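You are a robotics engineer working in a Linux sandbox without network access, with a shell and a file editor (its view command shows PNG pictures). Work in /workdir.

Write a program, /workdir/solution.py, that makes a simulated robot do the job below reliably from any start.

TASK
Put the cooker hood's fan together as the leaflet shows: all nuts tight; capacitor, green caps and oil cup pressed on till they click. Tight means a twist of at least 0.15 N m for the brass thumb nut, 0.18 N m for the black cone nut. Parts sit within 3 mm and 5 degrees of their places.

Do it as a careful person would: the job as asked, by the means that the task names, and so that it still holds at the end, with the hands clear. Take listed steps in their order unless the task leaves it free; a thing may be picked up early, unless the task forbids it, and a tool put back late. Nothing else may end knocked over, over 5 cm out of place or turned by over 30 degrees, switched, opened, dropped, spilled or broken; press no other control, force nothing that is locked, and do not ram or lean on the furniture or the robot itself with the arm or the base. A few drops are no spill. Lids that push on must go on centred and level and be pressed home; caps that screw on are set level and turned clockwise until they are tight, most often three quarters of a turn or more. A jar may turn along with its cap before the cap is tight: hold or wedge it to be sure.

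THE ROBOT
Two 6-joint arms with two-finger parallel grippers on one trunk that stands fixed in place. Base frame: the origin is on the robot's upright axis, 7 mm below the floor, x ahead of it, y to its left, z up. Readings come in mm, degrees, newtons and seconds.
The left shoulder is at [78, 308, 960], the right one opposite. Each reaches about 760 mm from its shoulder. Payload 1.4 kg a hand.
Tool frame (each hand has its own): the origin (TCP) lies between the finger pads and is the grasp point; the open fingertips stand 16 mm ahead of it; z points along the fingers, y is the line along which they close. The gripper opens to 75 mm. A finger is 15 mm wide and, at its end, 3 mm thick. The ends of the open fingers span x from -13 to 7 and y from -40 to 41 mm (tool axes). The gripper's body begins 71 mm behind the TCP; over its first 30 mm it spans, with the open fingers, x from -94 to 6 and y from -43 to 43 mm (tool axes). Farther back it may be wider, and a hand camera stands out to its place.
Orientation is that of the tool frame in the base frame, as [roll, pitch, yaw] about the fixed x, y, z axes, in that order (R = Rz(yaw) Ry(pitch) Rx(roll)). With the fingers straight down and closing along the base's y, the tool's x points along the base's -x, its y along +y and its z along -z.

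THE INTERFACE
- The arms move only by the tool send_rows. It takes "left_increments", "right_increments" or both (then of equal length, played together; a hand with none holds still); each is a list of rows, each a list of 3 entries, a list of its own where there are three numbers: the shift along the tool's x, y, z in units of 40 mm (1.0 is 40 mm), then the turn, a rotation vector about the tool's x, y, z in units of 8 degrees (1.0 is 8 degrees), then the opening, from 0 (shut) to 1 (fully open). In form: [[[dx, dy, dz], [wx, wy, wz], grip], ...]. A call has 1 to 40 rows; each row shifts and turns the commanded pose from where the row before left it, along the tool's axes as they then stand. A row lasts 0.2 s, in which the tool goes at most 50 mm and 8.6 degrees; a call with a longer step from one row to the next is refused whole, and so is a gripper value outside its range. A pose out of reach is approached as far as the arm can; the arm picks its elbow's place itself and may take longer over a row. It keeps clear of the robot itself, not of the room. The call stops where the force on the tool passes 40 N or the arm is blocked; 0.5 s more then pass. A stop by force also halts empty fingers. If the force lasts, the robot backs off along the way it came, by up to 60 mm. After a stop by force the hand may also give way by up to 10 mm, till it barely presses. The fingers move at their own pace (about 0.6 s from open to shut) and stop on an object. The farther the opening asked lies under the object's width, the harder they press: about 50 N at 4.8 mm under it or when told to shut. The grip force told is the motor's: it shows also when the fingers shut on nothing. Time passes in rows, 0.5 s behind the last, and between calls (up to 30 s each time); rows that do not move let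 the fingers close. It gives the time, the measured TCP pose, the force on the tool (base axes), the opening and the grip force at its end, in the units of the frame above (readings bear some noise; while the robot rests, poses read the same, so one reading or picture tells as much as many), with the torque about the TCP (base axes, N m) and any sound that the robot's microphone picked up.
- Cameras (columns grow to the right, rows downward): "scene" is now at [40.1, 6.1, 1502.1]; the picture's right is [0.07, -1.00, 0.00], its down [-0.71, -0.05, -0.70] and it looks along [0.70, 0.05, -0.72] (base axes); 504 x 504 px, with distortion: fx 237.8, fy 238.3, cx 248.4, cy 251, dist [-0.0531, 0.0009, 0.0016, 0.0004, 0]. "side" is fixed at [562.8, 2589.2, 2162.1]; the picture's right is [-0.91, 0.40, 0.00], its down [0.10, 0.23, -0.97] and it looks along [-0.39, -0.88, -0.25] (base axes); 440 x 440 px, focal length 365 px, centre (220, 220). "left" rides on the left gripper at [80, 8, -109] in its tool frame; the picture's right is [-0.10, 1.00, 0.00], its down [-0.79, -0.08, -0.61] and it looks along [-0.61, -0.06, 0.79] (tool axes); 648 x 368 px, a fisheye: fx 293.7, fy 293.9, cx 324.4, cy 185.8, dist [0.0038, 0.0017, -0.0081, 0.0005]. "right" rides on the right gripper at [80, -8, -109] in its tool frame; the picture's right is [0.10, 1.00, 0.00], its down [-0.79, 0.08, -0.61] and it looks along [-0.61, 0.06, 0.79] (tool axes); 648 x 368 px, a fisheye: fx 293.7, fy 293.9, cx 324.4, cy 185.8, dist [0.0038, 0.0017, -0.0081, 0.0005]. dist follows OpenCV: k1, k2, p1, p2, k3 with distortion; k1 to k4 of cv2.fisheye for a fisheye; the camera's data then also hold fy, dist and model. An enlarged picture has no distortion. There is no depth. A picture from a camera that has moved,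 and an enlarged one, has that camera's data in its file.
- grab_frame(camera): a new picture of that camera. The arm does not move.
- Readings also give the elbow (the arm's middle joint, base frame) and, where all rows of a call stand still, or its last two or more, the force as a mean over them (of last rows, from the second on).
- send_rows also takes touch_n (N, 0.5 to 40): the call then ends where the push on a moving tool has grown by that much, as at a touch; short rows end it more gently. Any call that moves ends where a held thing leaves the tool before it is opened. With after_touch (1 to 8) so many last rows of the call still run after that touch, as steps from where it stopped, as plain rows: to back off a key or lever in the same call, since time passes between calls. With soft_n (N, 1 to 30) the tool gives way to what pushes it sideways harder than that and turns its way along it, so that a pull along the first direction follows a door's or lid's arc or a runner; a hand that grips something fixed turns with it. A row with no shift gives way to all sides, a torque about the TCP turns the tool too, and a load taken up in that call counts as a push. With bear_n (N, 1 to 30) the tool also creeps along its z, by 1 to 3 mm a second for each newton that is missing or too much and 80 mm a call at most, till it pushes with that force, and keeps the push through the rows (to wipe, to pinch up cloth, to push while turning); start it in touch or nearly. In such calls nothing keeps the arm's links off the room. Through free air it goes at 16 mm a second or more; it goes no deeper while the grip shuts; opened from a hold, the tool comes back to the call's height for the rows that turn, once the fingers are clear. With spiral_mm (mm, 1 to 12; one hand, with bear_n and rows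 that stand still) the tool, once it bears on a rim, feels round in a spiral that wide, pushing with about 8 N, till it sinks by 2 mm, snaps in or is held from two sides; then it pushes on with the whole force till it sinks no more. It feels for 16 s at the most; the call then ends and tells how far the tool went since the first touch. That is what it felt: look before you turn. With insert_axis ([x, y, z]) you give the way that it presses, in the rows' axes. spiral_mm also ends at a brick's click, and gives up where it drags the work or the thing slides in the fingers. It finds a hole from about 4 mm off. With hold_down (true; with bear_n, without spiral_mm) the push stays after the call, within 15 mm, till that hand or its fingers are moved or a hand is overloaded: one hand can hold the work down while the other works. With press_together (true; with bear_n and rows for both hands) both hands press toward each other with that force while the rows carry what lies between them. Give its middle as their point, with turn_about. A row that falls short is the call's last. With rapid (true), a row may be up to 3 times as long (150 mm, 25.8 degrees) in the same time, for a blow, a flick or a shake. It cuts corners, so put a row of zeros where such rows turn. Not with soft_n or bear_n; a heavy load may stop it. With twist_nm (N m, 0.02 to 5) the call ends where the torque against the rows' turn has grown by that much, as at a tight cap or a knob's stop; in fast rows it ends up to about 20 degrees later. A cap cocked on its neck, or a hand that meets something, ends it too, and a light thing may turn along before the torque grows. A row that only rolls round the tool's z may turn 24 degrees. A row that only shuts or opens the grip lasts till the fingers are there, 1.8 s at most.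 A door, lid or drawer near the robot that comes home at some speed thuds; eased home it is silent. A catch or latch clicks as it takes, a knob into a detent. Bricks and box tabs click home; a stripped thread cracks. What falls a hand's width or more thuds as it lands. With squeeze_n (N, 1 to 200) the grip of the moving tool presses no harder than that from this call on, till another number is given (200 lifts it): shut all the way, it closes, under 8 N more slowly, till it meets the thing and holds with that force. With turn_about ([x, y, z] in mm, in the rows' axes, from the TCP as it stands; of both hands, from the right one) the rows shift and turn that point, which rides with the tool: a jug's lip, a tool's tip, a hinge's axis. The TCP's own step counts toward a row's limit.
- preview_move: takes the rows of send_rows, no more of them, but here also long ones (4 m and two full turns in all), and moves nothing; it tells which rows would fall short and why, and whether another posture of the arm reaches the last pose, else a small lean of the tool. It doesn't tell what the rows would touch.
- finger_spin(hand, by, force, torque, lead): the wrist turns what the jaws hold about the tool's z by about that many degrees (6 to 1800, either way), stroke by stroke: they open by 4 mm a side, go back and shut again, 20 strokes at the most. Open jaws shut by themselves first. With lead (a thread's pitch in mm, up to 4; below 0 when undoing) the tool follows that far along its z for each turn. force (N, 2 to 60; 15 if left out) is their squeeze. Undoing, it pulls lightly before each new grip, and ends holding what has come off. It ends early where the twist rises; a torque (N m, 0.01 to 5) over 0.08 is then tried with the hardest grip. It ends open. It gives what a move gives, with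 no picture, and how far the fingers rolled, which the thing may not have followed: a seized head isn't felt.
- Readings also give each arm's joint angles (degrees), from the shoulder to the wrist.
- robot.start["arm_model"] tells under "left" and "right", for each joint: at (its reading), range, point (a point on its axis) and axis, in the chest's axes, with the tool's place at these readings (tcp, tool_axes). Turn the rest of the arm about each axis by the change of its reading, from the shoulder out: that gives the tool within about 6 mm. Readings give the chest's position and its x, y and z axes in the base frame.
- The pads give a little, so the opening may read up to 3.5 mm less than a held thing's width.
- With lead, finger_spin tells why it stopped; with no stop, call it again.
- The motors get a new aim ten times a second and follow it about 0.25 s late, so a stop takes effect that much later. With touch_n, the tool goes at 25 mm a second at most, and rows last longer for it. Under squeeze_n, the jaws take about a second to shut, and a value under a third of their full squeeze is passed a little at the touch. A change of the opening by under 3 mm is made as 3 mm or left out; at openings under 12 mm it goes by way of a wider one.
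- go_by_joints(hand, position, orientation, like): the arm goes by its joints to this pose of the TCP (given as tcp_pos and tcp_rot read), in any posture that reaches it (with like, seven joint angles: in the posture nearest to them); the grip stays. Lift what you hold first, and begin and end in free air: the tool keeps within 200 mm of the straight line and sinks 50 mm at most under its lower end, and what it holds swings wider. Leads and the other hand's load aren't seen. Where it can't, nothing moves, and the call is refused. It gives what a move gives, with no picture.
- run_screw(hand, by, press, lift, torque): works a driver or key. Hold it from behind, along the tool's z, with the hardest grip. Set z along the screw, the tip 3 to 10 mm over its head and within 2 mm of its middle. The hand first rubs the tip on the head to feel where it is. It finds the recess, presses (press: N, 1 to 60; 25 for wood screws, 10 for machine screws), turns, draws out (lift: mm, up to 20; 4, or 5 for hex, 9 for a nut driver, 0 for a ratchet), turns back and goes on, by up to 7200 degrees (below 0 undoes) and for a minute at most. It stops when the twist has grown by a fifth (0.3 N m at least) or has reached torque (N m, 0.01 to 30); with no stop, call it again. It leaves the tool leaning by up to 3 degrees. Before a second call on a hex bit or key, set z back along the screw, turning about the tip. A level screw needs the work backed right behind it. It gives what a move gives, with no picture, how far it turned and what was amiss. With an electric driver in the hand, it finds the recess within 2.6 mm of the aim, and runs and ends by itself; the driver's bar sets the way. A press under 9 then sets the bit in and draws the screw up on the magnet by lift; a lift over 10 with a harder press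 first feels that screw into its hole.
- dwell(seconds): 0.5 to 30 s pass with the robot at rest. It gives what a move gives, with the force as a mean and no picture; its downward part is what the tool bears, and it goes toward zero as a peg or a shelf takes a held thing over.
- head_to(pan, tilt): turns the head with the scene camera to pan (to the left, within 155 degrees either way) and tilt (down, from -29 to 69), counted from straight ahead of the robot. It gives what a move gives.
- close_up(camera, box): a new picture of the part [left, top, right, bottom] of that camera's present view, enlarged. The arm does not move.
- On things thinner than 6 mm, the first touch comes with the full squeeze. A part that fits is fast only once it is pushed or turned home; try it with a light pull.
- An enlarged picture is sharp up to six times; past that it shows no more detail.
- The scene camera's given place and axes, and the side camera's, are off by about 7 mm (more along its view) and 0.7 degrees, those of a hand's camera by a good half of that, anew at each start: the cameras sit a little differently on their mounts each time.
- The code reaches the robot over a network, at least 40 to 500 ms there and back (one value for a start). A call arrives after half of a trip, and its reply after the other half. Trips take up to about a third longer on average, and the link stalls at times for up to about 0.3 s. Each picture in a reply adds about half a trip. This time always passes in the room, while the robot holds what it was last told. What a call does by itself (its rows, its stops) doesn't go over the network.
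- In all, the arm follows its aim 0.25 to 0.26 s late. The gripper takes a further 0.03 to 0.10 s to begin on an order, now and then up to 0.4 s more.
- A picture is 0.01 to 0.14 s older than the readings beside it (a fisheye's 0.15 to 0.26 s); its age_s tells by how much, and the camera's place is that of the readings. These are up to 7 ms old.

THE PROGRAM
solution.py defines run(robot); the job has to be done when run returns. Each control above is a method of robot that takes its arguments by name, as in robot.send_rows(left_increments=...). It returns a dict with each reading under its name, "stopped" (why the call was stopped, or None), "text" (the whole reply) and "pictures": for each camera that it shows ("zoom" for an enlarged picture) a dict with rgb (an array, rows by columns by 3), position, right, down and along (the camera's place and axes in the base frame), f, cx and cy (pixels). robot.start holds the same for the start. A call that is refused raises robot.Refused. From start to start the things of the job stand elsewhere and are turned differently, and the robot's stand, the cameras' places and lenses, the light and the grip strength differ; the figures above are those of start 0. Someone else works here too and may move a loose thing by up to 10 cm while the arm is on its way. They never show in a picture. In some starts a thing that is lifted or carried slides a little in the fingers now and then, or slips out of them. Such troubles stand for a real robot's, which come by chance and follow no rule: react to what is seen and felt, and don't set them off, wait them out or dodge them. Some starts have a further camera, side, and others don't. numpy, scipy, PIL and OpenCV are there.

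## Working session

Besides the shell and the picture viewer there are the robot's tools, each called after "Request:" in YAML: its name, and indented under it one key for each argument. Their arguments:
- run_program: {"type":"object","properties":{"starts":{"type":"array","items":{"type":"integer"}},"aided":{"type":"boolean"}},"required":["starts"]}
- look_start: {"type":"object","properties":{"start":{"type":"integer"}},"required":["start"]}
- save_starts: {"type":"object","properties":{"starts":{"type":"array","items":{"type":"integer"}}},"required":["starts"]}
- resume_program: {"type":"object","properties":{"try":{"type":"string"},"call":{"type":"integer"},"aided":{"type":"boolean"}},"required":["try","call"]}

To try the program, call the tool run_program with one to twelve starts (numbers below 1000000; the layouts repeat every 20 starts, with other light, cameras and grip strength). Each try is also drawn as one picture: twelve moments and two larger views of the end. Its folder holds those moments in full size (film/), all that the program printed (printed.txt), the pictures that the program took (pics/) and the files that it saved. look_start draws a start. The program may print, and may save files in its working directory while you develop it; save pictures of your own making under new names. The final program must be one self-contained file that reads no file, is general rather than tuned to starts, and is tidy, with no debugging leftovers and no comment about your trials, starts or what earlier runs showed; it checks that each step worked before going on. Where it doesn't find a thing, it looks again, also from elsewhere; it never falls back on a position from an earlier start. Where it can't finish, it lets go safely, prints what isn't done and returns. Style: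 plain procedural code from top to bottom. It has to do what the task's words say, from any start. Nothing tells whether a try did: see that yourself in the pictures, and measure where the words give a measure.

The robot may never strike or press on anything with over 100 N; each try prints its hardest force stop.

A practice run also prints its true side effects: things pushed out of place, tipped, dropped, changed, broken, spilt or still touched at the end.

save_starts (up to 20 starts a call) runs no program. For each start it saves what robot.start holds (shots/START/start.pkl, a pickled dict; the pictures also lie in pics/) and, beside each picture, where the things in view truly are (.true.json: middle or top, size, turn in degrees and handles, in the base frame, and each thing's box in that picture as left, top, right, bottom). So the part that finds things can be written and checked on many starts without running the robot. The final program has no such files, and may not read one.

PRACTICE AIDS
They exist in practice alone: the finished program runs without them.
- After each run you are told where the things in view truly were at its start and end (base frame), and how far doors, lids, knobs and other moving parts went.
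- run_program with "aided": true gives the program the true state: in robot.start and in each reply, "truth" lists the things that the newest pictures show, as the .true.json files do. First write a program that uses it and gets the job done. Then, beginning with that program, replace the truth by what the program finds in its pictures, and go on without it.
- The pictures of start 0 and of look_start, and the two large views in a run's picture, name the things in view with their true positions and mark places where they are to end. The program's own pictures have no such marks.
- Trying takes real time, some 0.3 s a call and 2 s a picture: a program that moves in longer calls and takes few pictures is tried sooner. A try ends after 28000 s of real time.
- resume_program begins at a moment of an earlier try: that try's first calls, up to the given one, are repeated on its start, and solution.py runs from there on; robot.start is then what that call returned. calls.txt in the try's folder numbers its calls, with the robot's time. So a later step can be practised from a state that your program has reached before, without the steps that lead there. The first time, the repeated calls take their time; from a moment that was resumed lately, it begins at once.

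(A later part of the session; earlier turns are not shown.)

```bash
cd /workdir && wc -l src/*.py && cat src/m8b_seat.py
```

```text
    82 src/base0.py
    81 src/exp0.py
    29 src/m0_head.py
   192 src/m1_geometry.py
   105 src/m2_shapes.py
   209 src/m3_arm.py
   174 src/m4_paths.py
   285 src/m5_vision.py
   146 src/m6_calibrate.py
   309 src/m7_find.py
   384 src/m8_handle.py
   363 src/m8b_seat.py
    97 src/m8c_screw.py
   129 src/m8d_plate.py
   159 src/m9_run.py
   118 src/vis0.py
  2862 total
# ------------------------------------------------------------- seating a part

# The leaflet's steps: the kind, its places on the plate, its height over the table
# when it is home, and its height when it first meets what it goes on.
STEPS = {'capacitor': ([(89.7, -85)], 12, 22.5), 'rubber mount': (STUDS, 12, 37.6), 'motor': ([AXIS], 24, 37.6),
         'thumb nut': (STUDS, 28, 37.6), 'spacer': ([AXIS], 58, 97), 'impeller': ([AXIS], 70, 97),
         'cone nut': ([AXIS], 88, 97), 'housing': ([AXIS], 12, 26.6), 'green cap': (POSTS, 120.7, 131.6),
         'grease guard': ([AXIS], 125.7, 134), 'oil cup': ([AXIS], 153.3, 167.7)}
CLICKING = ('capacitor', 'green cap', 'oil cup')
SCREWED = {'thumb nut': 0.15, 'cone nut': 0.18}      # the twist, in N m, that counts as tight
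CENTRED_ON = {'spacer': 'motor', 'impeller': 'motor', 'cone nut': 'motor', 'grease guard': 'housing',
              'oil cup': 'grease guard'}
MATING_RING = {'motor': (62, 0), 'housing': (100, 105), 'grease guard': (49, 0)}    # radius and height


def fitted(kind=None):
    return [part for part in things() if 'seat' in part and kind in (None, part['kind'])]


def loose(kind=None):
    return [part for part in things(WORLD['plate']) if 'seat' not in part and kind in (None, part['kind'])]


def home_of(kind, place):
    """A part's place in the plate's frame."""
    if kind in CENTRED_ON:
        place = fitted(CENTRED_ON[kind])[0]['seat'][:2, 3]
    return pose(np.eye(3), (*place, STEPS[kind][1]))


def over(seat, height):
    """The pose above a seat at this height over the table."""
    return WORLD['plate']['pose'] @ pose(seat[:3, :3], (*seat[:2, 3], height))


def approach_height(kind, seat):
    """The height at which a part clears all that stands round its place."""
    standing = np.vstack([apply(part.get('seat', np.eye(4)), SHAPES[part['kind']]['skin'])
                          for part in [WORLD['plate']] + fitted()])
    near = np.hypot(*(standing - seat[:3, 3]).T[:2]) < SHAPES[kind]['girth'] + 8
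    return standing[near, 2].max() + 16


def placings(hand, kind, home):
    """The cost and the azimuth on the plate of the best way to seat a part in each class of grasp."""
    top = approach_height(kind, home)
    frames = [over(home, height) for height in np.linspace(home[2, 3], top, 3 + int((top - home[2, 3]) / 45))]
    points = obstacles(near=frames[1][:3, 3] + 60 * UP)
    best = {}
    for grasp in grasps_of(kind, UPRIGHT_TILTS):
        azimuth, tilt, side = grasp
        grip = grasp_pose(kind, grasp)
        cost = posture_cost(hand, [frame @ grip for frame in frames], open_width(kind, grasp) - 3, points, 1.5)
        if cost is not None:
            cost += abs(tilt - 12) * (1 if kind in CLICKING else 0.5)
            key = azimuth % YAW_PERIOD.get(kind, 15), tilt, side
            best[key] = min(best.get(key, (math.inf,)), (cost, azimuth))
    return best


def best_transfer(part, frame, ways):
    """The best hand and grasp with which a part goes from frame straight to its seat, or None."""
    options = []
    for hand in SIDE:
        for cost, grasp in picks(hand, part, frame, {key[1] for key in ways[hand]}):
            key = grasp[0] % YAW_PERIOD.get(part['kind'], 15), *grasp[1:]
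            if key in ways[hand]:
                options.append((cost + ways[hand][key][0], hand, grasp, ways[hand][key][1] - grasp[0]))
    return min(options, default=None)


def sight_assembly(hand, view, doubt, *but):
    """Measures where the plate, with all that is on it, lies as this hand sees it."""
    plate = WORLD['plate']
    parts = [part for part in fitted() if part['home'] and all(part is not other for other in but)]
    model = model_of('plate') + [(SHAPES[part['kind']], part['seat']) for part in parts]
    blockers = blockers_for(hand, plate, *parts)
    found = fit(view, model, plate['pose'], doubt, blockers, widths=(5, 3, 2, 1.3, 1))
    note('assembly', view['n'], found['score'], difference(found['pose'], plate['pose']))  #DEV
    DEV['assembly'] = (model, found['pose'], blockers)  #DEV
    if found['score'] > 0.35:
        plate['pose'], plate['doubt'] = found['pose'], found['doubt']
    return found['score'] > 0.35


def level_plate():
    frame = WORLD['plate']['pose']
    WORLD['plate']['pose'] = pose(rot_z(heading(frame[:3, 0])), (*frame[:2, 3], WORLD['table']))


def sight_widely(hand, *but):
    """A first, wide look at the assembly from a new posture."""
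    level_plate()
    top = max([part['seat'][2, 3] for part in fitted()], default=0)
    behind_housing = (ARM[hand]['part'] or {}).get('kind') == 'housing'
    view = photograph(hand, apply(WORLD['plate']['pose'], (10 + 0.6 * top) * UP), 400 if behind_housing else 200)
    seen = sight_assembly(hand, view, spread(2, 2, 1, 0.3, 0.3, 0.5), *but)
    show(view, 'wide', DEV['assembly'])  #DEV
    return seen


def sight_joint(hand, sway=0.4):
    """Looks at the held part and at its place together."""
    view = photograph_load(hand)
    sight_assembly(hand, view, WORLD['plate']['doubt'] + spread(*[sway] * 3, *[sway / 6] * 3))
    sight_load(hand, view)
    show(view, 'joint', DEV['assembly'], (model_of(ARM[hand]['part']['kind']), tool_now(hand) @ ARM[hand]['hold']))  #DEV


def misfit(hand, seat):
    """The shift that takes the held part's holes to the tips that go into them, and the turn."""
    kind = ARM[hand]['part']['kind']
    ring = pose(np.eye(3), MATING_RING.get(kind, (0, 0))[1] * UP)
    here, goal = tool_now(hand) @ ARM[hand]['hold'] @ ring, over(seat, STEPS[kind][2]) @ ring
    error = difference(goal, here)
    if kind not in YAW_PERIOD:
        error[3:] = vector_of(swing(here[:3, 2], goal[:3, 2]))
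    return error


def mating_point(hand):
    """The middle of the held part's holes, in the tool's frame."""
    return apply(ARM[hand]['hold'], MATING_RING.get(ARM[hand]['part']['kind'], (0, 0))[1] * UP)


def shift_load(hand, step, speed=6):
    tool = tool_now(hand)
    return glide(hand, shifted(turned_about(tool, apply(tool, mating_point(hand)), rotation_of(step[3:])), step[:3]), speed)


def aiming_step(hand, seat, offset):
    """By how much a turn of the shoulder joint alone would miss the place, and the joint step that mends it."""
    kind = ARM[hand]['part']['kind']
    radius = MATING_RING.get(kind, (20,))[0]
    error = misfit(hand, seat)
    gap, hover = -error[2], 2.5 + radius * math.radians(length(error[3:5]) + tilt_of(seat))
    arc = jacobian(hand, ARM[hand]['q'], mating_point(hand))[:3, 1]
    error[:3] -= arc * error[2] / arc[2] - offset
    yaw_lever = radius * (kind in YAW_PERIOD)
    step = correction(hand, error, mating_point(hand), yaw_lever)
    step[1] += (hover - gap) / arc[2]
    step[1] *= not -1.8 < step[1] * arc[2] < 1
    return math.hypot(*error[:2], yaw_lever * math.radians(error[5]), max(0, gap - hover - 2.5)), step


def line_up(hand, seat, offset):
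    """Nudges the held part till it hovers in line with its place, as the camera confirms."""
    for look in range(4):
        for _ in range(9):
            miss, step = aiming_step(hand, seat, offset)
            if miss < 0.3 + 0.1 * look:
                break
            nudge(hand, np.clip(step, -2.5, 2.5))
        sight_joint(hand)
        note('lined up', look, aiming_step(hand, seat, offset)[0], misfit(hand, seat))  #DEV
        if aiming_step(hand, seat, offset)[0] < 0.45 + 0.1 * look:
            break


def land(hand, seat, depth):
    """Lowers the part with the shoulder joint alone, so that the other joints keep their aim."""
    arm = ARM[hand]
    rest, shoulder_joint = at_rest(hand, arm['q']), np.eye(6)[1]
    turn = (misfit(hand, seat)[2] - depth) / jacobian(hand, arm['q'], mating_point(hand))[2, 1] + 0.8
    send(hand, [rest + shoulder_joint * (drag(hand, arm['q'])[1] + turn * t) for t in np.linspace(0, 1, 8)])


def hover_over(hand, seat, offset):
    """Brings the held part square over its place, first sideways and then down; tells whether it got there."""
    sight_joint(hand)
    for _ in range(3):
        error = misfit(hand, seat)
        if -error[2] < 36 or length(error[:2]) < 3 and length(error[3:5]) < 2:
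            break
        shift_load(hand, error * (1, 1, 0, 1, 1, 1))
        sight_joint(hand, 0.8)
    for hover in (30, 8, 8):
        error = misfit(hand, seat)
        if -error[2] > hover + 6 or hover == 8 and (length(error[3:5]) > 1.2 or length(error[:2]) > 4):
            shift_load(hand, error + np.r_[hover * UP + offset, 0, 0, 0], 10)
            if -misfit(hand, seat)[2] > hover + 20:
                note('HELD UP', misfit(hand, seat))  #DEV
                return False
            if -error[2] > hover + 15:
                sight_widely(hand)
    sight_joint(hand, 0.8)
    if not is_holding(hand) or length(misfit(hand, seat)[3:5]) > 6:
        return False
    line_up(hand, seat, offset)
    return True


def sight_line(hand):
    """The line from the camera to the held part, along which its place is least sure, for each level mm."""
    line = apply(tool_now(hand), mating_point(hand)) - camera_now(hand)[:3, 3]
    return line / length(line[:2])


def slip_on(hand, seat, offset):
    """Lands the held part on its stud, shaft or rim, and tells whether it went on. Rubber needs a wiggle."""
    if not hover_over(hand, seat, offset):
        return False
    land(hand, seat, 5)
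    sight_joint(hand, 1.2)
    rubber = ARM[hand]['part']['kind'] == 'rubber mount'
    if rubber and misfit(hand, seat)[2] < 6.5:
        note('WIGGLE', misfit(hand, seat))  #DEV
        push(hand, *[rot_z(angle) @ (2.5, 0, -3.5) for angle in (0, 90, 180, 270)], -4 * UP)
        sight_joint(hand, 1.2)
    error = misfit(hand, seat)
    note('LANDED', ARM[hand]['part']['kind'], DEV['n'], error, ARM[hand]['force'])  #DEV
    return error[2] > (5 if rubber else 2.5) and length(error[:2]) < 2.8 and length(error[3:5]) < 10


def start_nut(hand, seat, offset):
    """Lands a nut a little short of its thread and slides it on till it drops; tells whether it did."""
    away = sight_line(hand) * (1, 1, 0)
    if not hover_over(hand, seat, offset - 0.5 * away):
        return False
    land(hand, seat, 2)
    push(hand, 2.2 * away - 2 * UP, -2 * UP)
    sight_joint(hand, 1.2)
    error = misfit(hand, seat)[:3]
    error -= sight_line(hand) * np.clip(error @ away, -2.2, 2.2)
    note('LANDED', ARM[hand]['part']['kind'], DEV['n'], misfit(hand, seat), error, ARM[hand]['force'])  #DEV
    return error[2] > 1 and length(error[:2]) < 1.5


def wedge_in(hand, seat, offset):
    """Dips a corner of the capacitor into its socket, slides it into the socket's corner and rights it there."""
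    axes = over(seat, 0)[:3, :2]
    signs = np.where((shoulder(hand) - over(seat, 0)[:3, 3]) @ axes > 0, 1, -1)
    along, across = (axes * signs).T
    leaning = seat @ pose(rotation_of((-8 * signs[1], 5 * signs[0], 0)))
    if not hover_over(hand, leaning, offset - 5 * (along + across)):
        return False
    land(hand, leaning, 1)
    push(hand, *[a * along + b * across for a, b in ((2, 2), (3.5, 3.5), (5, 1), (1, 5), (2, 2))])
    sight_joint(hand, 1.2)
    tool, before = tool_now(hand), misfit(hand, seat)
    corner = min(apply(tool @ ARM[hand]['hold'], SHAPES['capacitor']['skin']), key=lambda point: point[2])
    if length(before[:2]) < 4:
        bear_along(hand, turned_about(tool, corner, rotation_of(before[3:])), 1.8 * (along + across) - 2 * UP, 1)
        push(hand, -5 * UP)
        sight_joint(hand, 1.5)
    error = misfit(hand, seat)
    note('LANDED capacitor', DEV['n'], before, error, ARM[hand]['force'])  #DEV
    return error[2] - before[2] > 2.2 and length((error - before)[:2]) < 2


def engage(hand, seat):
    """Gets the held part started on its place. A miss leaves it at a known height, which tells how far off it was."""
    kind, offset = ARM[hand]['part']['kind'], np.zeros(3)
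    start = wedge_in if kind == 'capacitor' else start_nut if kind in SCREWED else slip_on
    for attempt in range(6):
        if start(hand, seat, offset):
            return True
        if not is_holding(hand):
            break
        sunk, line = misfit(hand, seat)[2], sight_line(hand)
        if attempt % 2 or kind == 'capacitor':
            offset = 0.3 * attempt * rot_z(137 * attempt)[:, 0]
        else:
            offset = np.clip((0.7 - sunk) / line[2], -1.8, 1.8) * line * (1, 1, 0)
        rise(hand, max(sunk, 0) + 6, 6)
    return False


def push_home(hand, seat):
    """Lowers the held part to its seat and presses it down, till it clicks if it is to click."""
    kind = ARM[hand]['part']['kind']
    _, home, entry = STEPS[kind]
    shift_load(hand, misfit(hand, seat) * (0, 0, 1, 1, 1, 0) + np.r_[(home - entry) * UP, 0, 0, 0], 5)
    for force in (8, 14, 20, 26, 31) if kind in CLICKING else (5,):
        push(hand, -force * UP)
        note('bear', force, ARM[hand]['force'], misfit(hand, seat), ARM[hand]['width'])  #DEV
        if WORLD['clicked']:
            break
    relax(hand)


def centre_guard(hand):
    """Lifts the guard by the cup that has clicked onto it and sets it on the plate's axis; returns the cup's seat."""
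    guard = fitted('grease guard')[0]
    guard.update(seat=pose(np.eye(3), STEPS['grease guard'][1] * UP), home=False)
    _, home, entry = STEPS['oil cup']
    seat = pose(np.eye(3), home * UP)
    sight_widely(hand)
    note('CENTRE?', misfit(hand, seat))  #DEV
    if length(misfit(hand, seat)[:2]) > 1.2:
        ARM[hand]['part']['weight'] = guard.get('weight', 1)
        for attempt in range(6):
            error = misfit(hand, seat) * (1, 1, 1, 0, 0, 0) + (0, 0, home + 3 - entry, 0, 0, 0)
            note('CENTRE', error)  #DEV
            if length(error[:2]) < 0.7 + 0.1 * attempt:
                break
            nudge(hand, correction(hand, np.clip(error, -3, 3), mating_point(hand)))
            sight_widely(hand)
        land(hand, seat, entry - home - 2)
        relax(hand)
        sight_widely(hand); note('CENTRED', misfit(hand, seat))  #DEV
    return seat


def sight_seat(hand, part, sway):
    """Measures how a part sits on the assembly, and tells whether it is there at all."""
    kind = part['kind']
    view, blockers = photograph(hand, middle_of(part), 1.1 * SHAPES[kind]['size'] + 20), blockers_for(hand, part)
    sight_assembly(hand, view, WORLD['plate']['doubt'] + spread(*[sway] * 3, *[sway / 5] * 3), part)
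    expected = over(part['goal'], part['seat'][2, 3])
    play = 0.03 * min(SHAPES[kind]['girth'], 30)
    found = fit(view, model_of(kind), expected, spread(play, play, 3, 2, 2, 1), blockers, widths=(7, 4, 2.5, 1.5, 1))
    show(view, 'seat %.2f' % found['score'], DEV['assembly'], (model_of(kind), found['pose'], blockers))  #DEV
    note('SEAT', kind, view['n'], found['score'], (invert(WORLD['plate']['pose']) @ found['pose'])[:3, 3], tilt_of(found['pose']))  #DEV
    if found['score'] > 0.4:
        part['seat'] = invert(WORLD['plate']['pose']) @ found['pose']
    return found['score'] > 0.4


def measure_seat(hand, part):
    return sight_widely(hand, part) and sight_seat(hand, part, 0.1)


def is_centred(part):
    """Whether a part sits straight on its place. Each refit widens the bound by the doubt that is left."""
    error = difference(part['seat'], part['goal'])
    return length(error[:2]) < min(2.4 + 0.3 * part.get('refits', 0), 3) and length(error[3:]) < 4


def is_home(part):
    return is_centred(part) and part['seat'][2, 3] - part['goal'][2, 3] < 1.6


def leave_on(hand, seat):
    """Presses the held part home, unless it is to be screwed, and lets go if it stayed on; tells whether it did."""
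    part = ARM[hand]['part']
    if part['kind'] in SCREWED:
        relax(hand)
    else:
        push_home(hand, seat)
        sight_joint(hand, 1.5)
        error = misfit(hand, seat)
        note('PUSHED', error)  #DEV
        if not WORLD['clicked'] and (length(error[:2]) > 5 or length(error[3:5]) > 14):
            rise(hand, max(error[2], 0) + 15)
            return False
    if part['kind'] == 'oil cup' and WORLD['clicked']:
        seat = centre_guard(hand)
    let_go(hand, 18 if part['kind'] == 'housing' else 9)
    proud = max((part['pose'] - WORLD['plate']['pose'] @ seat)[2, 3], 0)
    part.update(goal=seat, seat=shifted(seat, proud * UP), home=False)
    rise(hand, 25)
    return True


def put_on(hand, seat):
    """Carries the held part to its seat, puts it on and lets go; tells whether it went on."""
    height = approach_height(ARM[hand]['part']['kind'], seat)
    WORLD['clicked'] = False
    save_state('held%d' % DEV['calls'])  #DEV
    above = joints_for(hand, over(seat, height) @ invert(ARM[hand]['hold']), -3)
    return (travel(hand, above) and is_holding(hand) and sight_widely(hand)
            and engage(hand, seat) and leave_on(hand, seat))
```

```bash
cd /workdir && cat src/m9_run.py && cat src/m8c_screw.py
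```

```text
# ---------------------------------------------------------------------- run

def wake(robot):
    """Sets up the records and takes both arms to their resting place."""
    WORLD.clear()
    WORLD.update(robot=robot, plate={'kind': 'plate'}, parts=[], mats=[], walls=np.zeros((0, 3)),
                 clicked=False, surprise=None, slack=0, random=np.random.default_rng(1))
    for hand in SIDE:
        ARM[hand] = {'calibration': CALIBRATION_GUESS, 'stiction': np.full((2, 6), 0.5), 'opening': 75, 'part': None}
    take_readings(robot.start)
    for hand in SIDE:
        reset_command(hand)
        if DEV.get('resume'): continue  #DEV
        swing_to(hand, np.r_[ARM[hand]['q'][0], HOME[1:]])
        swing_to(hand, HOME)


def next_loose(kind):
    """A loose part of this kind. If none is known, or if a big part has gone, it is looked for from other sides."""
    for roll in (15, -15, 0, None):
        lacking = [big for big in BIG_KINDS if not loose(big) + fitted(big)] + [kind] * (not loose(kind))
        if not lacking:
            break
        if roll is None:
            raise RuntimeError('the %s was not found' % lacking[0])
        take_stock(survey(roll))
    return min(loose(kind), key=lambda part: (part.get('tries', 0) // 4, middle_of(part)[0]))


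def fetch_and_put_on(kind, place):
    """Gets a part of this kind onto its place, standing it upright first if need be."""
    home = home_of(kind, place)
    for attempt in range(12):
        review()
        part = next_loose(kind)
        part['tries'] = part.get('tries', 0) + 1
        WORLD['slack'] = 0.4 * max(0, attempt - 4)
        if not inspect(part):
            continue
        level_plate()
        ways = {hand: placings(hand, kind, home) for hand in SIDE}
        ease = {hand: min(ways[hand].values(), default=(999,))[0] for hand in SIDE}
        part['pose'] = levelled(part)
        plan = best_transfer(part, part['pose'], ways)
        note('PLAN', kind, plan, ease, time.process_time())  #DEV
        limit = min(ease.values()) + 45 + 12 * attempt
        if plan is None or plan[0] > limit:
            if regrasp(part, sorted(SIDE, key=ease.get), lambda at: (best_transfer(part, at, ways) or (999,))[0] < limit):
                continue
        if plan is None:
            make_room_for(part)
            continue
        _, hand, grasp, yaw = plan
        if pick(hand, part, grasp):
            if put_on(hand, home @ pose(rot_z(yaw))):
                return hand, part, grasp
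            put_aside(hand, grasp)
            if search_for_plate(hand):
                bring_plate()
    raise RuntimeError('the %s could not be put on' % kind)


def refit(hand, part, grasp):
    """Takes hold of a part that does not sit right, to press it again or to put it on anew."""
    only_press = part['kind'] in CLICKING and (WORLD['clicked'] or is_centred(part))
    part.update(pose=WORLD['plate']['pose'] @ part.pop('seat'), refits=part.get('refits', 0) + 1)
    if only_press and take_hold(hand, part, grasp):
        leave_on(hand, part['goal'])
    elif pick(hand, part, grasp):
        put_on(hand, part['goal'])
    put_aside(hand, grasp)


def secure(hand, part, grasp):
    """Checks a part that was put on, and sees to it that it is home and fast; tells whether it is."""
    kind = part['kind']
    for attempt in range(3):
        if 'seat' not in part or not measure_seat(hand, part):
            break
        if kind in SCREWED and is_centred(part):
            if screw_down(part):
                return True
            hand = widest_stroke(part)[0]
        elif is_home(part) and (WORLD['clicked'] or kind not in CLICKING or attempt == 2):
            return True
        else:
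            refit(hand, part, grasp)
    return False


def clear_for_housing():
    """Moves away the parts that the hands could hardly get at with the housing on the plate."""
    housing = {'kind': 'housing', 'seat': home_of('housing', AXIS)}

    def is_shut_in(part):
        frame = levelled(part)
        WORLD['parts'].append(housing)
        count = sum(len(picks(hand, part, frame, tilts_near(frame), *loose('housing'))) for hand in SIDE)
        WORLD['parts'].pop()
        note('shut in?', part['kind'], count)  #DEV
        return count < 6

    for _ in range(6):
        near = [part for part in loose() if part['kind'] != 'housing'
                and length((middle_of(part) - middle_of(housing))[:2]) < 240]
        part = next(filter(is_shut_in, near), None)
        if part is None or not move_away(part):
            break


def mount(kind, place):
    """One step of the leaflet."""
    if kind == 'housing':
        clear_for_housing()
    for _ in range(4):
        hand, part, grasp = fetch_and_put_on(kind, place)
        if secure(hand, part, grasp):
            part.update(home=True, seat=shifted(part['goal'], (part['seat'] - part['goal'])[:3, 3] * (0.8, 0.8, 0)))
            return
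        note('NOT SECURED', kind)  #DEV
        search_for_plate(hand)
        if 'seat' in part:
            look_again(hand, part)
    raise RuntimeError('the %s does not sit as it should' % kind)


def get_ready():
    calibrate()
    views = survey(0)
    map_table(views)
    take_stock(views)
    for kind, (count, *_) in LOOKS.items():
        if len(loose(kind)) < count:
            take_stock(survey(15))
            break
    save_state('stock')  #DEV
    bring_plate()
    save_state('plate')  #DEV


def run(robot):
    to_do = [(kind, place) for kind, (places, _, _) in STEPS.items() for place in places]
    wake(robot)
    try:
        get_ready()
        while to_do:
            note('==== STEP', 17 - len(to_do), to_do[0][0])  #DEV
            mount(*to_do[0])
            save_state(str(17 - len(to_do)))  #DEV
            to_do.pop(0)
        print('The fan is put together.')
    except (RuntimeError, robot.Refused) as trouble:
        note(traceback.format_exc())  #DEV
        print('Stopped, as %s. Not done: %s.' % (trouble, ', '.join(kind for kind, _ in to_do)))
    for hand in SIDE:
        if ARM[hand]['part']:
            set_down(hand, ARM[hand]['part']['pose'])
    if 'table' in WORLD:
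        park()
# ------------------------------------------------------------------ screwing

def turning_pose(part, height, azimuth, tilt):
    return over(pose(np.eye(3), part['goal'][:3, 3]), height) @ grasp_pose(part['kind'], (azimuth, tilt, 0))


def strokes_on(part, hand, tilt, points, least):
    """The runs of falling azimuths through which a hand can turn a nut at this tilt, each after its worth."""
    run, roll = [], 0
    for azimuth in range(720, 0, -8):
        tools = [turning_pose(part, STEPS[part['kind']][1] + extra, azimuth, tilt) for extra in (0, 8, 25)]
        if posture_cost(hand, tools, GRIPS[part['kind']][0] + 12, points, least) is None:
            run = []
            continue
        last, roll = roll, joints_for(hand, tools[0])[5]
        run = run * int(abs(roll - last) < 30) + [azimuth]
        if len(run) > 2:
            yield 8 * len(run) - 3 * abs(tilt - 15) * min(1, len(run) / 20), hand, tilt, run


def widest_stroke(part):
    """The hand, the tilt and the azimuths of the longest clockwise stroke on a nut, with less room if need be."""
    points, strokes = obstacles(part, near=middle_of(part) + 60 * UP), []
    points = points[points[:, 2] > WORLD['table'] + STEPS[part['kind']][1] + 2]
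    for least in (6, 4, 2.5):
        for hand, tilt in itertools.product(SIDE, range(3, 43, 3)):
            strokes += strokes_on(part, hand, tilt, points, least)
        if strokes and len(max(strokes)[3]) > 7:
            break
    if not strokes:
        raise RuntimeError('no hand can turn the %s' % part['kind'])
    return max(strokes)[1:]


def sweep(hand, tools, opening):
    """Works the jaws, then takes the tool through these poses; tells whether nothing stopped it."""
    arm = ARM[hand]
    wait, arm['opening'] = [arm['aim']] * (0 if opening == arm['opening'] else 2), opening
    corners = [q for q in (joints_for(hand, tool, -5) for tool in tools) if q is not None]
    path = paced(hand, [arm['q']] + corners, 40)
    aims = leading_aims(hand, path)
    return send(hand, wait + aims + [aims[-1], at_rest(hand, path[-1])], squeeze_n=200)


def firm_twists(kind, twists, share=1.2):
    """Which of these readings pass that of the freely running nut by this share of the twist that is asked for."""
    return np.array(twists) - min(np.median(twists), 0.1) > share * SCREWED[kind]


def turn_nut(hand, part, tools, twists, step):
    """Grips a nut and turns it through these poses, reading its twist at each step; returns how far it got."""
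    arm, kind, reached = ARM[hand], part['kind'], 0
    while reached < len(tools) - 1 and firm_twists(kind, twists).sum() < 2:
        ahead = tools[reached + 1:][:1 if firm_twists(kind, twists, 0.7)[-3:].any() else step]
        if not sweep(hand, ahead, 0) or arm['width'] < GRIPS[kind][0] - 4:
            return min(range(len(tools)), key=lambda i: abs(difference(tools[i], tool_now(hand))[5]))
        reached += len(ahead)
        twists.append(arm['torque'][2])
    return reached


def screw_down(part):
    """Turns a nut clockwise, stroke by stroke, till it is down and has twice taken more than the twist asked for."""
    kind = part['kind']
    width, home = GRIPS[kind][0], STEPS[kind][1]
    hand, tilt, azimuths = widest_stroke(part)
    note('STROKE', hand, tilt, azimuths[0], azimuths[-1])  #DEV
    height, allowance, twists, tight = part['seat'][2, 3], np.zeros(3), [0.05, 0.05], False
    ARM[hand]['opening'] = width + 12
    above = joints_for(hand, turning_pose(part, height + 20, azimuths[0], tilt), -5)
    if not (travel(hand, above) and measure_seat(hand, part)):
        return False
    glide(hand, turning_pose(part, height, azimuths[0], tilt), 8)
    turns = (azimuths[0] - azimuths[-1]) / 360
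    for stroke in range(int(13 / turns)):
        firm = firm_twists(kind, twists)
        if stroke % 3 == 0 or firm.any():
            if not sight_seat(hand, part, 1):
                break
            height = max(part['seat'][2, 3], home)
            tight = firm.sum() >= 2 and is_home(part)
            if tight:
                break
            if not (is_home(part) and firm[-4:].any()):
                twists = list(np.array(twists)[~firm])
        tools = [turning_pose(part, max(height + (azimuth - azimuths[0]) / 360, home), azimuth, tilt)
                 for azimuth in azimuths]
        trim(hand, tools[0], 1.8)
        count = len(twists)  #DEV
        reached = turn_nut(hand, part, tools, twists, 3 if height - turns < home + 1.5 else len(tools))
        note('TURN', stroke, height, ARM[hand]['width'], reached, np.array(twists[count:]), WORLD['stop'])  #DEV
        height = max(height - turns * reached / len(tools), home)
        back = [turning_pose(part, height, azimuth, tilt) for azimuth in azimuths[:max(reached, 1)][::-1]]
        sweep(hand, [shifted(tool, allowance * i / len(back)) for i, tool in enumerate(back, 1)], width + 12)
        allowance = np.clip(allowance + 0.6 * difference(back[-1], tool_now(hand))[:3], -5, 5)
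    rise(hand, 25)
    return tight
```

```bash
cd /workdir && ls -d runs/03[4-8]* | tr '\n' ' '; for r in runs/034* runs/038*; do echo $r; grep -h -E "WIGGLE|LANDED rubber" $r/printed.txt | cut -c1-110; done 2>/dev/null | head -120
```

```text
runs/034_start100 runs/034_start101 runs/034_start102 runs/034_start103 runs/034_start104 runs/034_start105 runs/034_start110 runs/034_start111 runs/034_start113 runs/034_start114 runs/034_start115 runs/034_start119 runs/035_start100 runs/035_start105 runs/036_start100 runs/037_start100 runs/038_start122 runs/038_start124 runs/038_start126 runs/038_start127 runs/038_start128 runs/038_start129 runs/038_start131 runs/038_start132 runs/038_start135 runs/038_start136 runs/038_start137 runs/038_start138 runs/034_start100
runs/034_start101
runs/034_start102
runs/034_start103
runs/034_start104
runs/034_start105
runs/034_start110
runs/034_start111
runs/034_start113
runs/034_start114
runs/034_start115
runs/034_start119
runs/038_start122
runs/038_start124
runs/038_start126
runs/038_start127
runs/038_start128
runs/038_start129
runs/038_start131
runs/038_start132
runs/038_start135
runs/038_start136
runs/038_start137
runs/038_start138
```

```bash
cd /workdir && cat tools/lg.sh; for r in runs/038*; do echo $r; sh tools/lg.sh $(basename $r) 2>/dev/null| grep -E "WIGGLE|LANDED rubber"  | cut -c1-100; done 2>/dev/null | head -120
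```

```text
# lg.sh RUN [from_call] : condensed log
grep -E '^ *[0-9]+ +[0-9]+ ' /workdir/runs/$1/log.txt | grep -v -E " (sight (left|right|part)|candidate|assembly|load|misfit|at grasp|spot plate|nudge|calibrated|table|residual|label) " | grep -v -E "REPLY [a-z]+ ..stops so far[^']*'.$" | awk -v f=${2:-0} -v t=${3:-99999} '($2+0>=f && $2+0<=t)' | sed -E 's/np\.float64\(([0-9]+)\.[0-9]*\)/\1/g; s/ +/ /g; s/\[ /[/g; s/^ ?[0-9]+ //' | cut -c1-170
runs/038_start122
258 WIGGLE [1.54 -1.16 2.93 0.32 -0.29 -0. ]
260 LANDED rubber mount 85 [2.46 -1.96 4.35 5.48 10.38 -0.03] [-2.6 0.9 5.4]
297 WIGGLE [5.85 -2.15 4.47 6.89 9.15 -0.01]
299 LANDED rubber mount 99 [6.28 -2.47 4.44 7.28 9.63 -0.02] [1.3 -0.5 10.7]
350 WIGGLE [1.56 -0.28 2.68 -0.09 -0.11 0. ]
352 LANDED rubber mount 115 [2.04 -0.19 12.03 0.56 -0.72 -0.01] [3.2 -0.1 3. ]
395 WIGGLE [0.04 0.45 4.36 1.14 -0.29 -0. ]
397 LANDED rubber mount 130 [0.5 0.35 8.66 1.65 -0.53 -0. ] [0.6 0. 3.1]
455 WIGGLE [2.09 -1. 1.75 0.06 -0.25 0. ]
457 LANDED rubber mount 149 [0.77 -0.33 8.81 0.78 -0.04 -0.01] [0.6 -1.2 2. ]
runs/038_start124
244 WIGGLE [0.98 -0.07 3.11 0.02 -0.33 -0. ]
246 LANDED rubber mount 87 [1.55 -0.42 8.89 0.59 -0.31 0. ] [1.3 0.8 2.2]
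283 WIGGLE [0.72 0.06 5.27 -0.36 -0.79 -0. ]
285 LANDED rubber mount 103 [-9.38 2.85 5.95 -0.41 -0.7 -0. ] [1. -0.4 2.8]
302 WIGGLE [-0.54 0.6 5.24 0.54 0.45 -0. ]
304 LANDED rubber mount 110 [-1.39 0.61 7.97 1. 1.21 0. ] [0.7 -1. 1.4]
341 WIGGLE [1.01 -0.4 3.59 -0.09 -0.29 -0. ]
343 LANDED rubber mount 125 [0.99 1.33 9.86 -0.29 -0.51 0.01] [1.2 0. 2.2]
runs/038_start126
192 WIGGLE [1.18 -0.76 2.4 -0.23 -0.47 -0. ]
194 LANDED rubber mount 74 [1.26 -0.45 8.31 0.34 -0.47 0.01] [0.7 0.3 1.8]
238 WIGGLE [1.65 -0.3 4.62 -0.6 -0.74 0. ]
240 LANDED rubber mount 90 [-11.32 2.59 4.35 -0.38 2.17 -0. ] [1.2 0.1 4.4]
252 WIGGLE [1.25 -0.82 5.77 -1.17 -0.87 0.01]
254 LANDED rubber mount 95 [-12.74 2.32 6.06 -0.92 1.82 -0.01] [0.5 0. 3.9]
265 LANDED rubber mount 100 [3.97 -2.14 7.03 -1.44 -1.25 0. ] [-1.6 0.9 2.7]
274 LANDED rubber mount 104 [3.16 -0.8 7.62 -1.31 -1.19 -0. ] [-1.4 0.4 2.3]
285 LANDED rubber mount 109 [4.07 -3.09 8.71 -1.56 -1.75 -0. ] [-1.5 0.7 0.7]
296 LANDED rubber mount 113 [3.02 -1.78 8.22 -1.45 -2.02 -0. ] [-1.2 1.3 1.2]
331 WIGGLE [0.15 0.08 4.3 0.86 4.17 -0.02]
333 LANDED rubber mount 125 [-1.75 1.66 9.87 1.11 4.62 -0.01] [-0.1 -0.8 1. ]
363 LANDED rubber mount 137 [0.39 1.45 9.29 4.58 1.49 -0.06] [-1.5 0.4 2. ]
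runs/038_start127
231 WIGGLE [-0.05 0.37 3.9 -0.29 0.9 -0. ]
233 LANDED rubber mount 83 [-0.37 -0.05 16.87 -0.14 -0.48 -0. ] [1.7 -0.6 0.7]
268 WIGGLE [0.87 -0.19 2.51 0.01 -0.83 0. ]
270 LANDED rubber mount 97 [1.74 -0.45 3.18 -0.15 -1.21 0. ] [0.3 0.4 6.3]
279 WIGGLE [-0.2 1.47 2.75 -0.08 -1.52 0. ]
281 LANDED rubber mount 102 [0.36 0.96 3.46 -0.41 -1.95 0.01] [-0.3 0. 6.4]
290 WIGGLE [1.24 -0.42 2.54 -0.24 -1.05 0. ]
292 LANDED rubber mount 107 [1.27 -1.47 3.11 -0.29 -1.31 0. ] [0.5 -0.5 5.5]
302 WIGGLE [-1.02 0.41 2.51 -0.21 -0.96 0. ]
304 LANDED rubber mount 112 [-0.19 0.33 3.13 -0.33 -1.26 0. ] [0.7 -0.7 5.4]
323 WIGGLE [0.37 -0.78 2.54 -0.92 -2.1 0.01]
325 LANDED rubber mount 120 [0.57 -1.22 3.2 -0.92 -2.3 0.01] [0.7 -0.7 7.4]
334 WIGGLE [-1. 0.01 2.35 0.39 -0.92 0. ]
336 LANDED rubber mount 125 [-0.11 0.12 3.23 0.2 -1.21 0. ] [0.3 -0.7 6.8]
379 WIGGLE [0.72 0.52 4.54 0.89 0.39 -0. ]
381 LANDED rubber mount 140 [0.03 0.96 5.84 2.19 2.41 0.01] [-2.9 1.2 6.3]
437 LANDED rubber mount 159 [-1.86 1.73 7.65 0.15 0. -0. ] [-3. 2.2 0.3]
500 WIGGLE [2.2 1.58 3.12 1.09 -2.72 -0.01]
502 LANDED rubber mount 180 [-0.3 0.28 5.19 -0.98 0.72 0. ] [0. 0. 7.7]
556 WIGGLE [0.22 0.48 3.81 -0.38 -0.45 -0. ]
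558 LANDED rubber mount 200 [0.33 -0.06 8.99 -0.69 -0.78 -0. ] [1. 0.2 1.9]
runs/038_start128
217 WIGGLE [0.95 -1.06 2.44 -0.53 -0.45 -0. ]
219 LANDED rubber mount 82 [0.94 -0.36 8.05 -0.57 -0.75 0.01] [0.9 -0.2 1.1]
250 WIGGLE [0.51 -0.04 3.51 -0.22 -0.65 -0. ]
252 LANDED rubber mount 95 [1.85 0.99 9.98 -0.33 -1.07 0. ] [-0.2 2.1 1.9]
292 LANDED rubber mount 109 [0.47 0.01 6.81 -0.57 -0.11 0. ] [-0.5 -0.2 1.8]
runs/038_start129
194 WIGGLE [0.69 -0.1 3.32 -0.63 -0.25 0. ]
196 LANDED rubber mount 77 [-1.08 1.67 16.72 -0.08 -0.18 -0. ] [3.7 0.3 1.8]
229 WIGGLE [0.24 0.38 4.09 -1.13 -0.46 0. ]
231 LANDED rubber mount 90 [-1.86 1.07 10.46 -0.72 0.19 0. ] [1.5 -0.7 2. ]
266 LANDED rubber mount 103 [0.11 -0.63 6.75 -0.81 -0.52 -0. ] [-0.3 0.3 1.5]
runs/038_start131
228 LANDED rubber mount 82 [0.78 -1.17 8. -0.29 0.19 0. ] [-0.6 -0.5 0.8]
262 LANDED rubber mount 95 [1. 0.39 11.72 0.07 1.18 0. ] [-3.3 2.6 0.5]
307 WIGGLE [0.4 -0.43 3.37 -0.39 -0.09 -0. ]
309 LANDED rubber mount 111 [2.65 -1.17 17.85 -0.39 0.03 0. ] [-2.6 3.3 2.4]
321 WIGGLE [-1.15 -0.42 3.1 -1.07 -0.13 0. ]
323 LANDED rubber mount 116 [0.48 -0.3 16.4 -0.49 0.34 0. ] [0.9 0.2 1.4]
runs/038_start132
247 WIGGLE [1.59 -0.01 5.73 -0.51 -1.05 0. ]
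249 LANDED rubber mount 89 [-11.24 0.8 6.84 -0.6 1.12 -0. ] [0.6 0.2 3.4]
266 LANDED rubber mount 95 [0.12 0.62 8.77 -0.25 -1.38 -0.01] [-1.8 -0.3 0.7]
306 WIGGLE [-0.41 0.39 4.48 0.02 -0.66 0. ]
308 LANDED rubber mount 108 [0.46 0.35 6.99 0.02 -0.83 0. ] [0.7 0.3 2.3]
359 WIGGLE [0.47 -0.64 2.98 -0.09 -0.69 0. ]
361 LANDED rubber mount 130 [0.62 -0.57 7.93 -0.11 -0.62 0. ] [0.4 0. 2.5]
395 WIGGLE [0.63 -0.2 2.23 0.22 -0.74 -0. ]
397 LANDED rubber mount 144 [2.42 -0.71 8.76 0.1 -1.22 -0. ] [2.2 -1.2 2.1]
runs/038_start135
runs/038_start136
runs/038_start137
210 LANDED rubber mount 76 [1.82 -1.68 9.06 0.99 0.62 -0.01] [-1.8 2. 1.8]
255 WIGGLE [0.53 -0.6 3.29 0.05 -0.31 -0. ]
257 LANDED rubber mount 91 [0.53 0.06 14.83 0.9 0.08 -0. ] [1.1 0.2 0.9]
302 LANDED rubber mount 107 [0.24 -0.39 7.35 -0.78 0.74 0.01] [-0.6 0.5 2.2]
runs/038_start138
311 WIGGLE [-0.69 0.49 6.27 -0.7 0.1 0. ]
313 LANDED rubber mount 119 [1.06 0.07 12.57 -0.38 0.42 -0. ] [1. -0.3 2.1]
351 WIGGLE [-0.63 0.94 5.06 0.59 -0.54 -0.01]
353 LANDED rubber mount 135 [-1. 1.45 7.56 0.65 -0.25 -0.01] [2.7 0.4 1.4]
```

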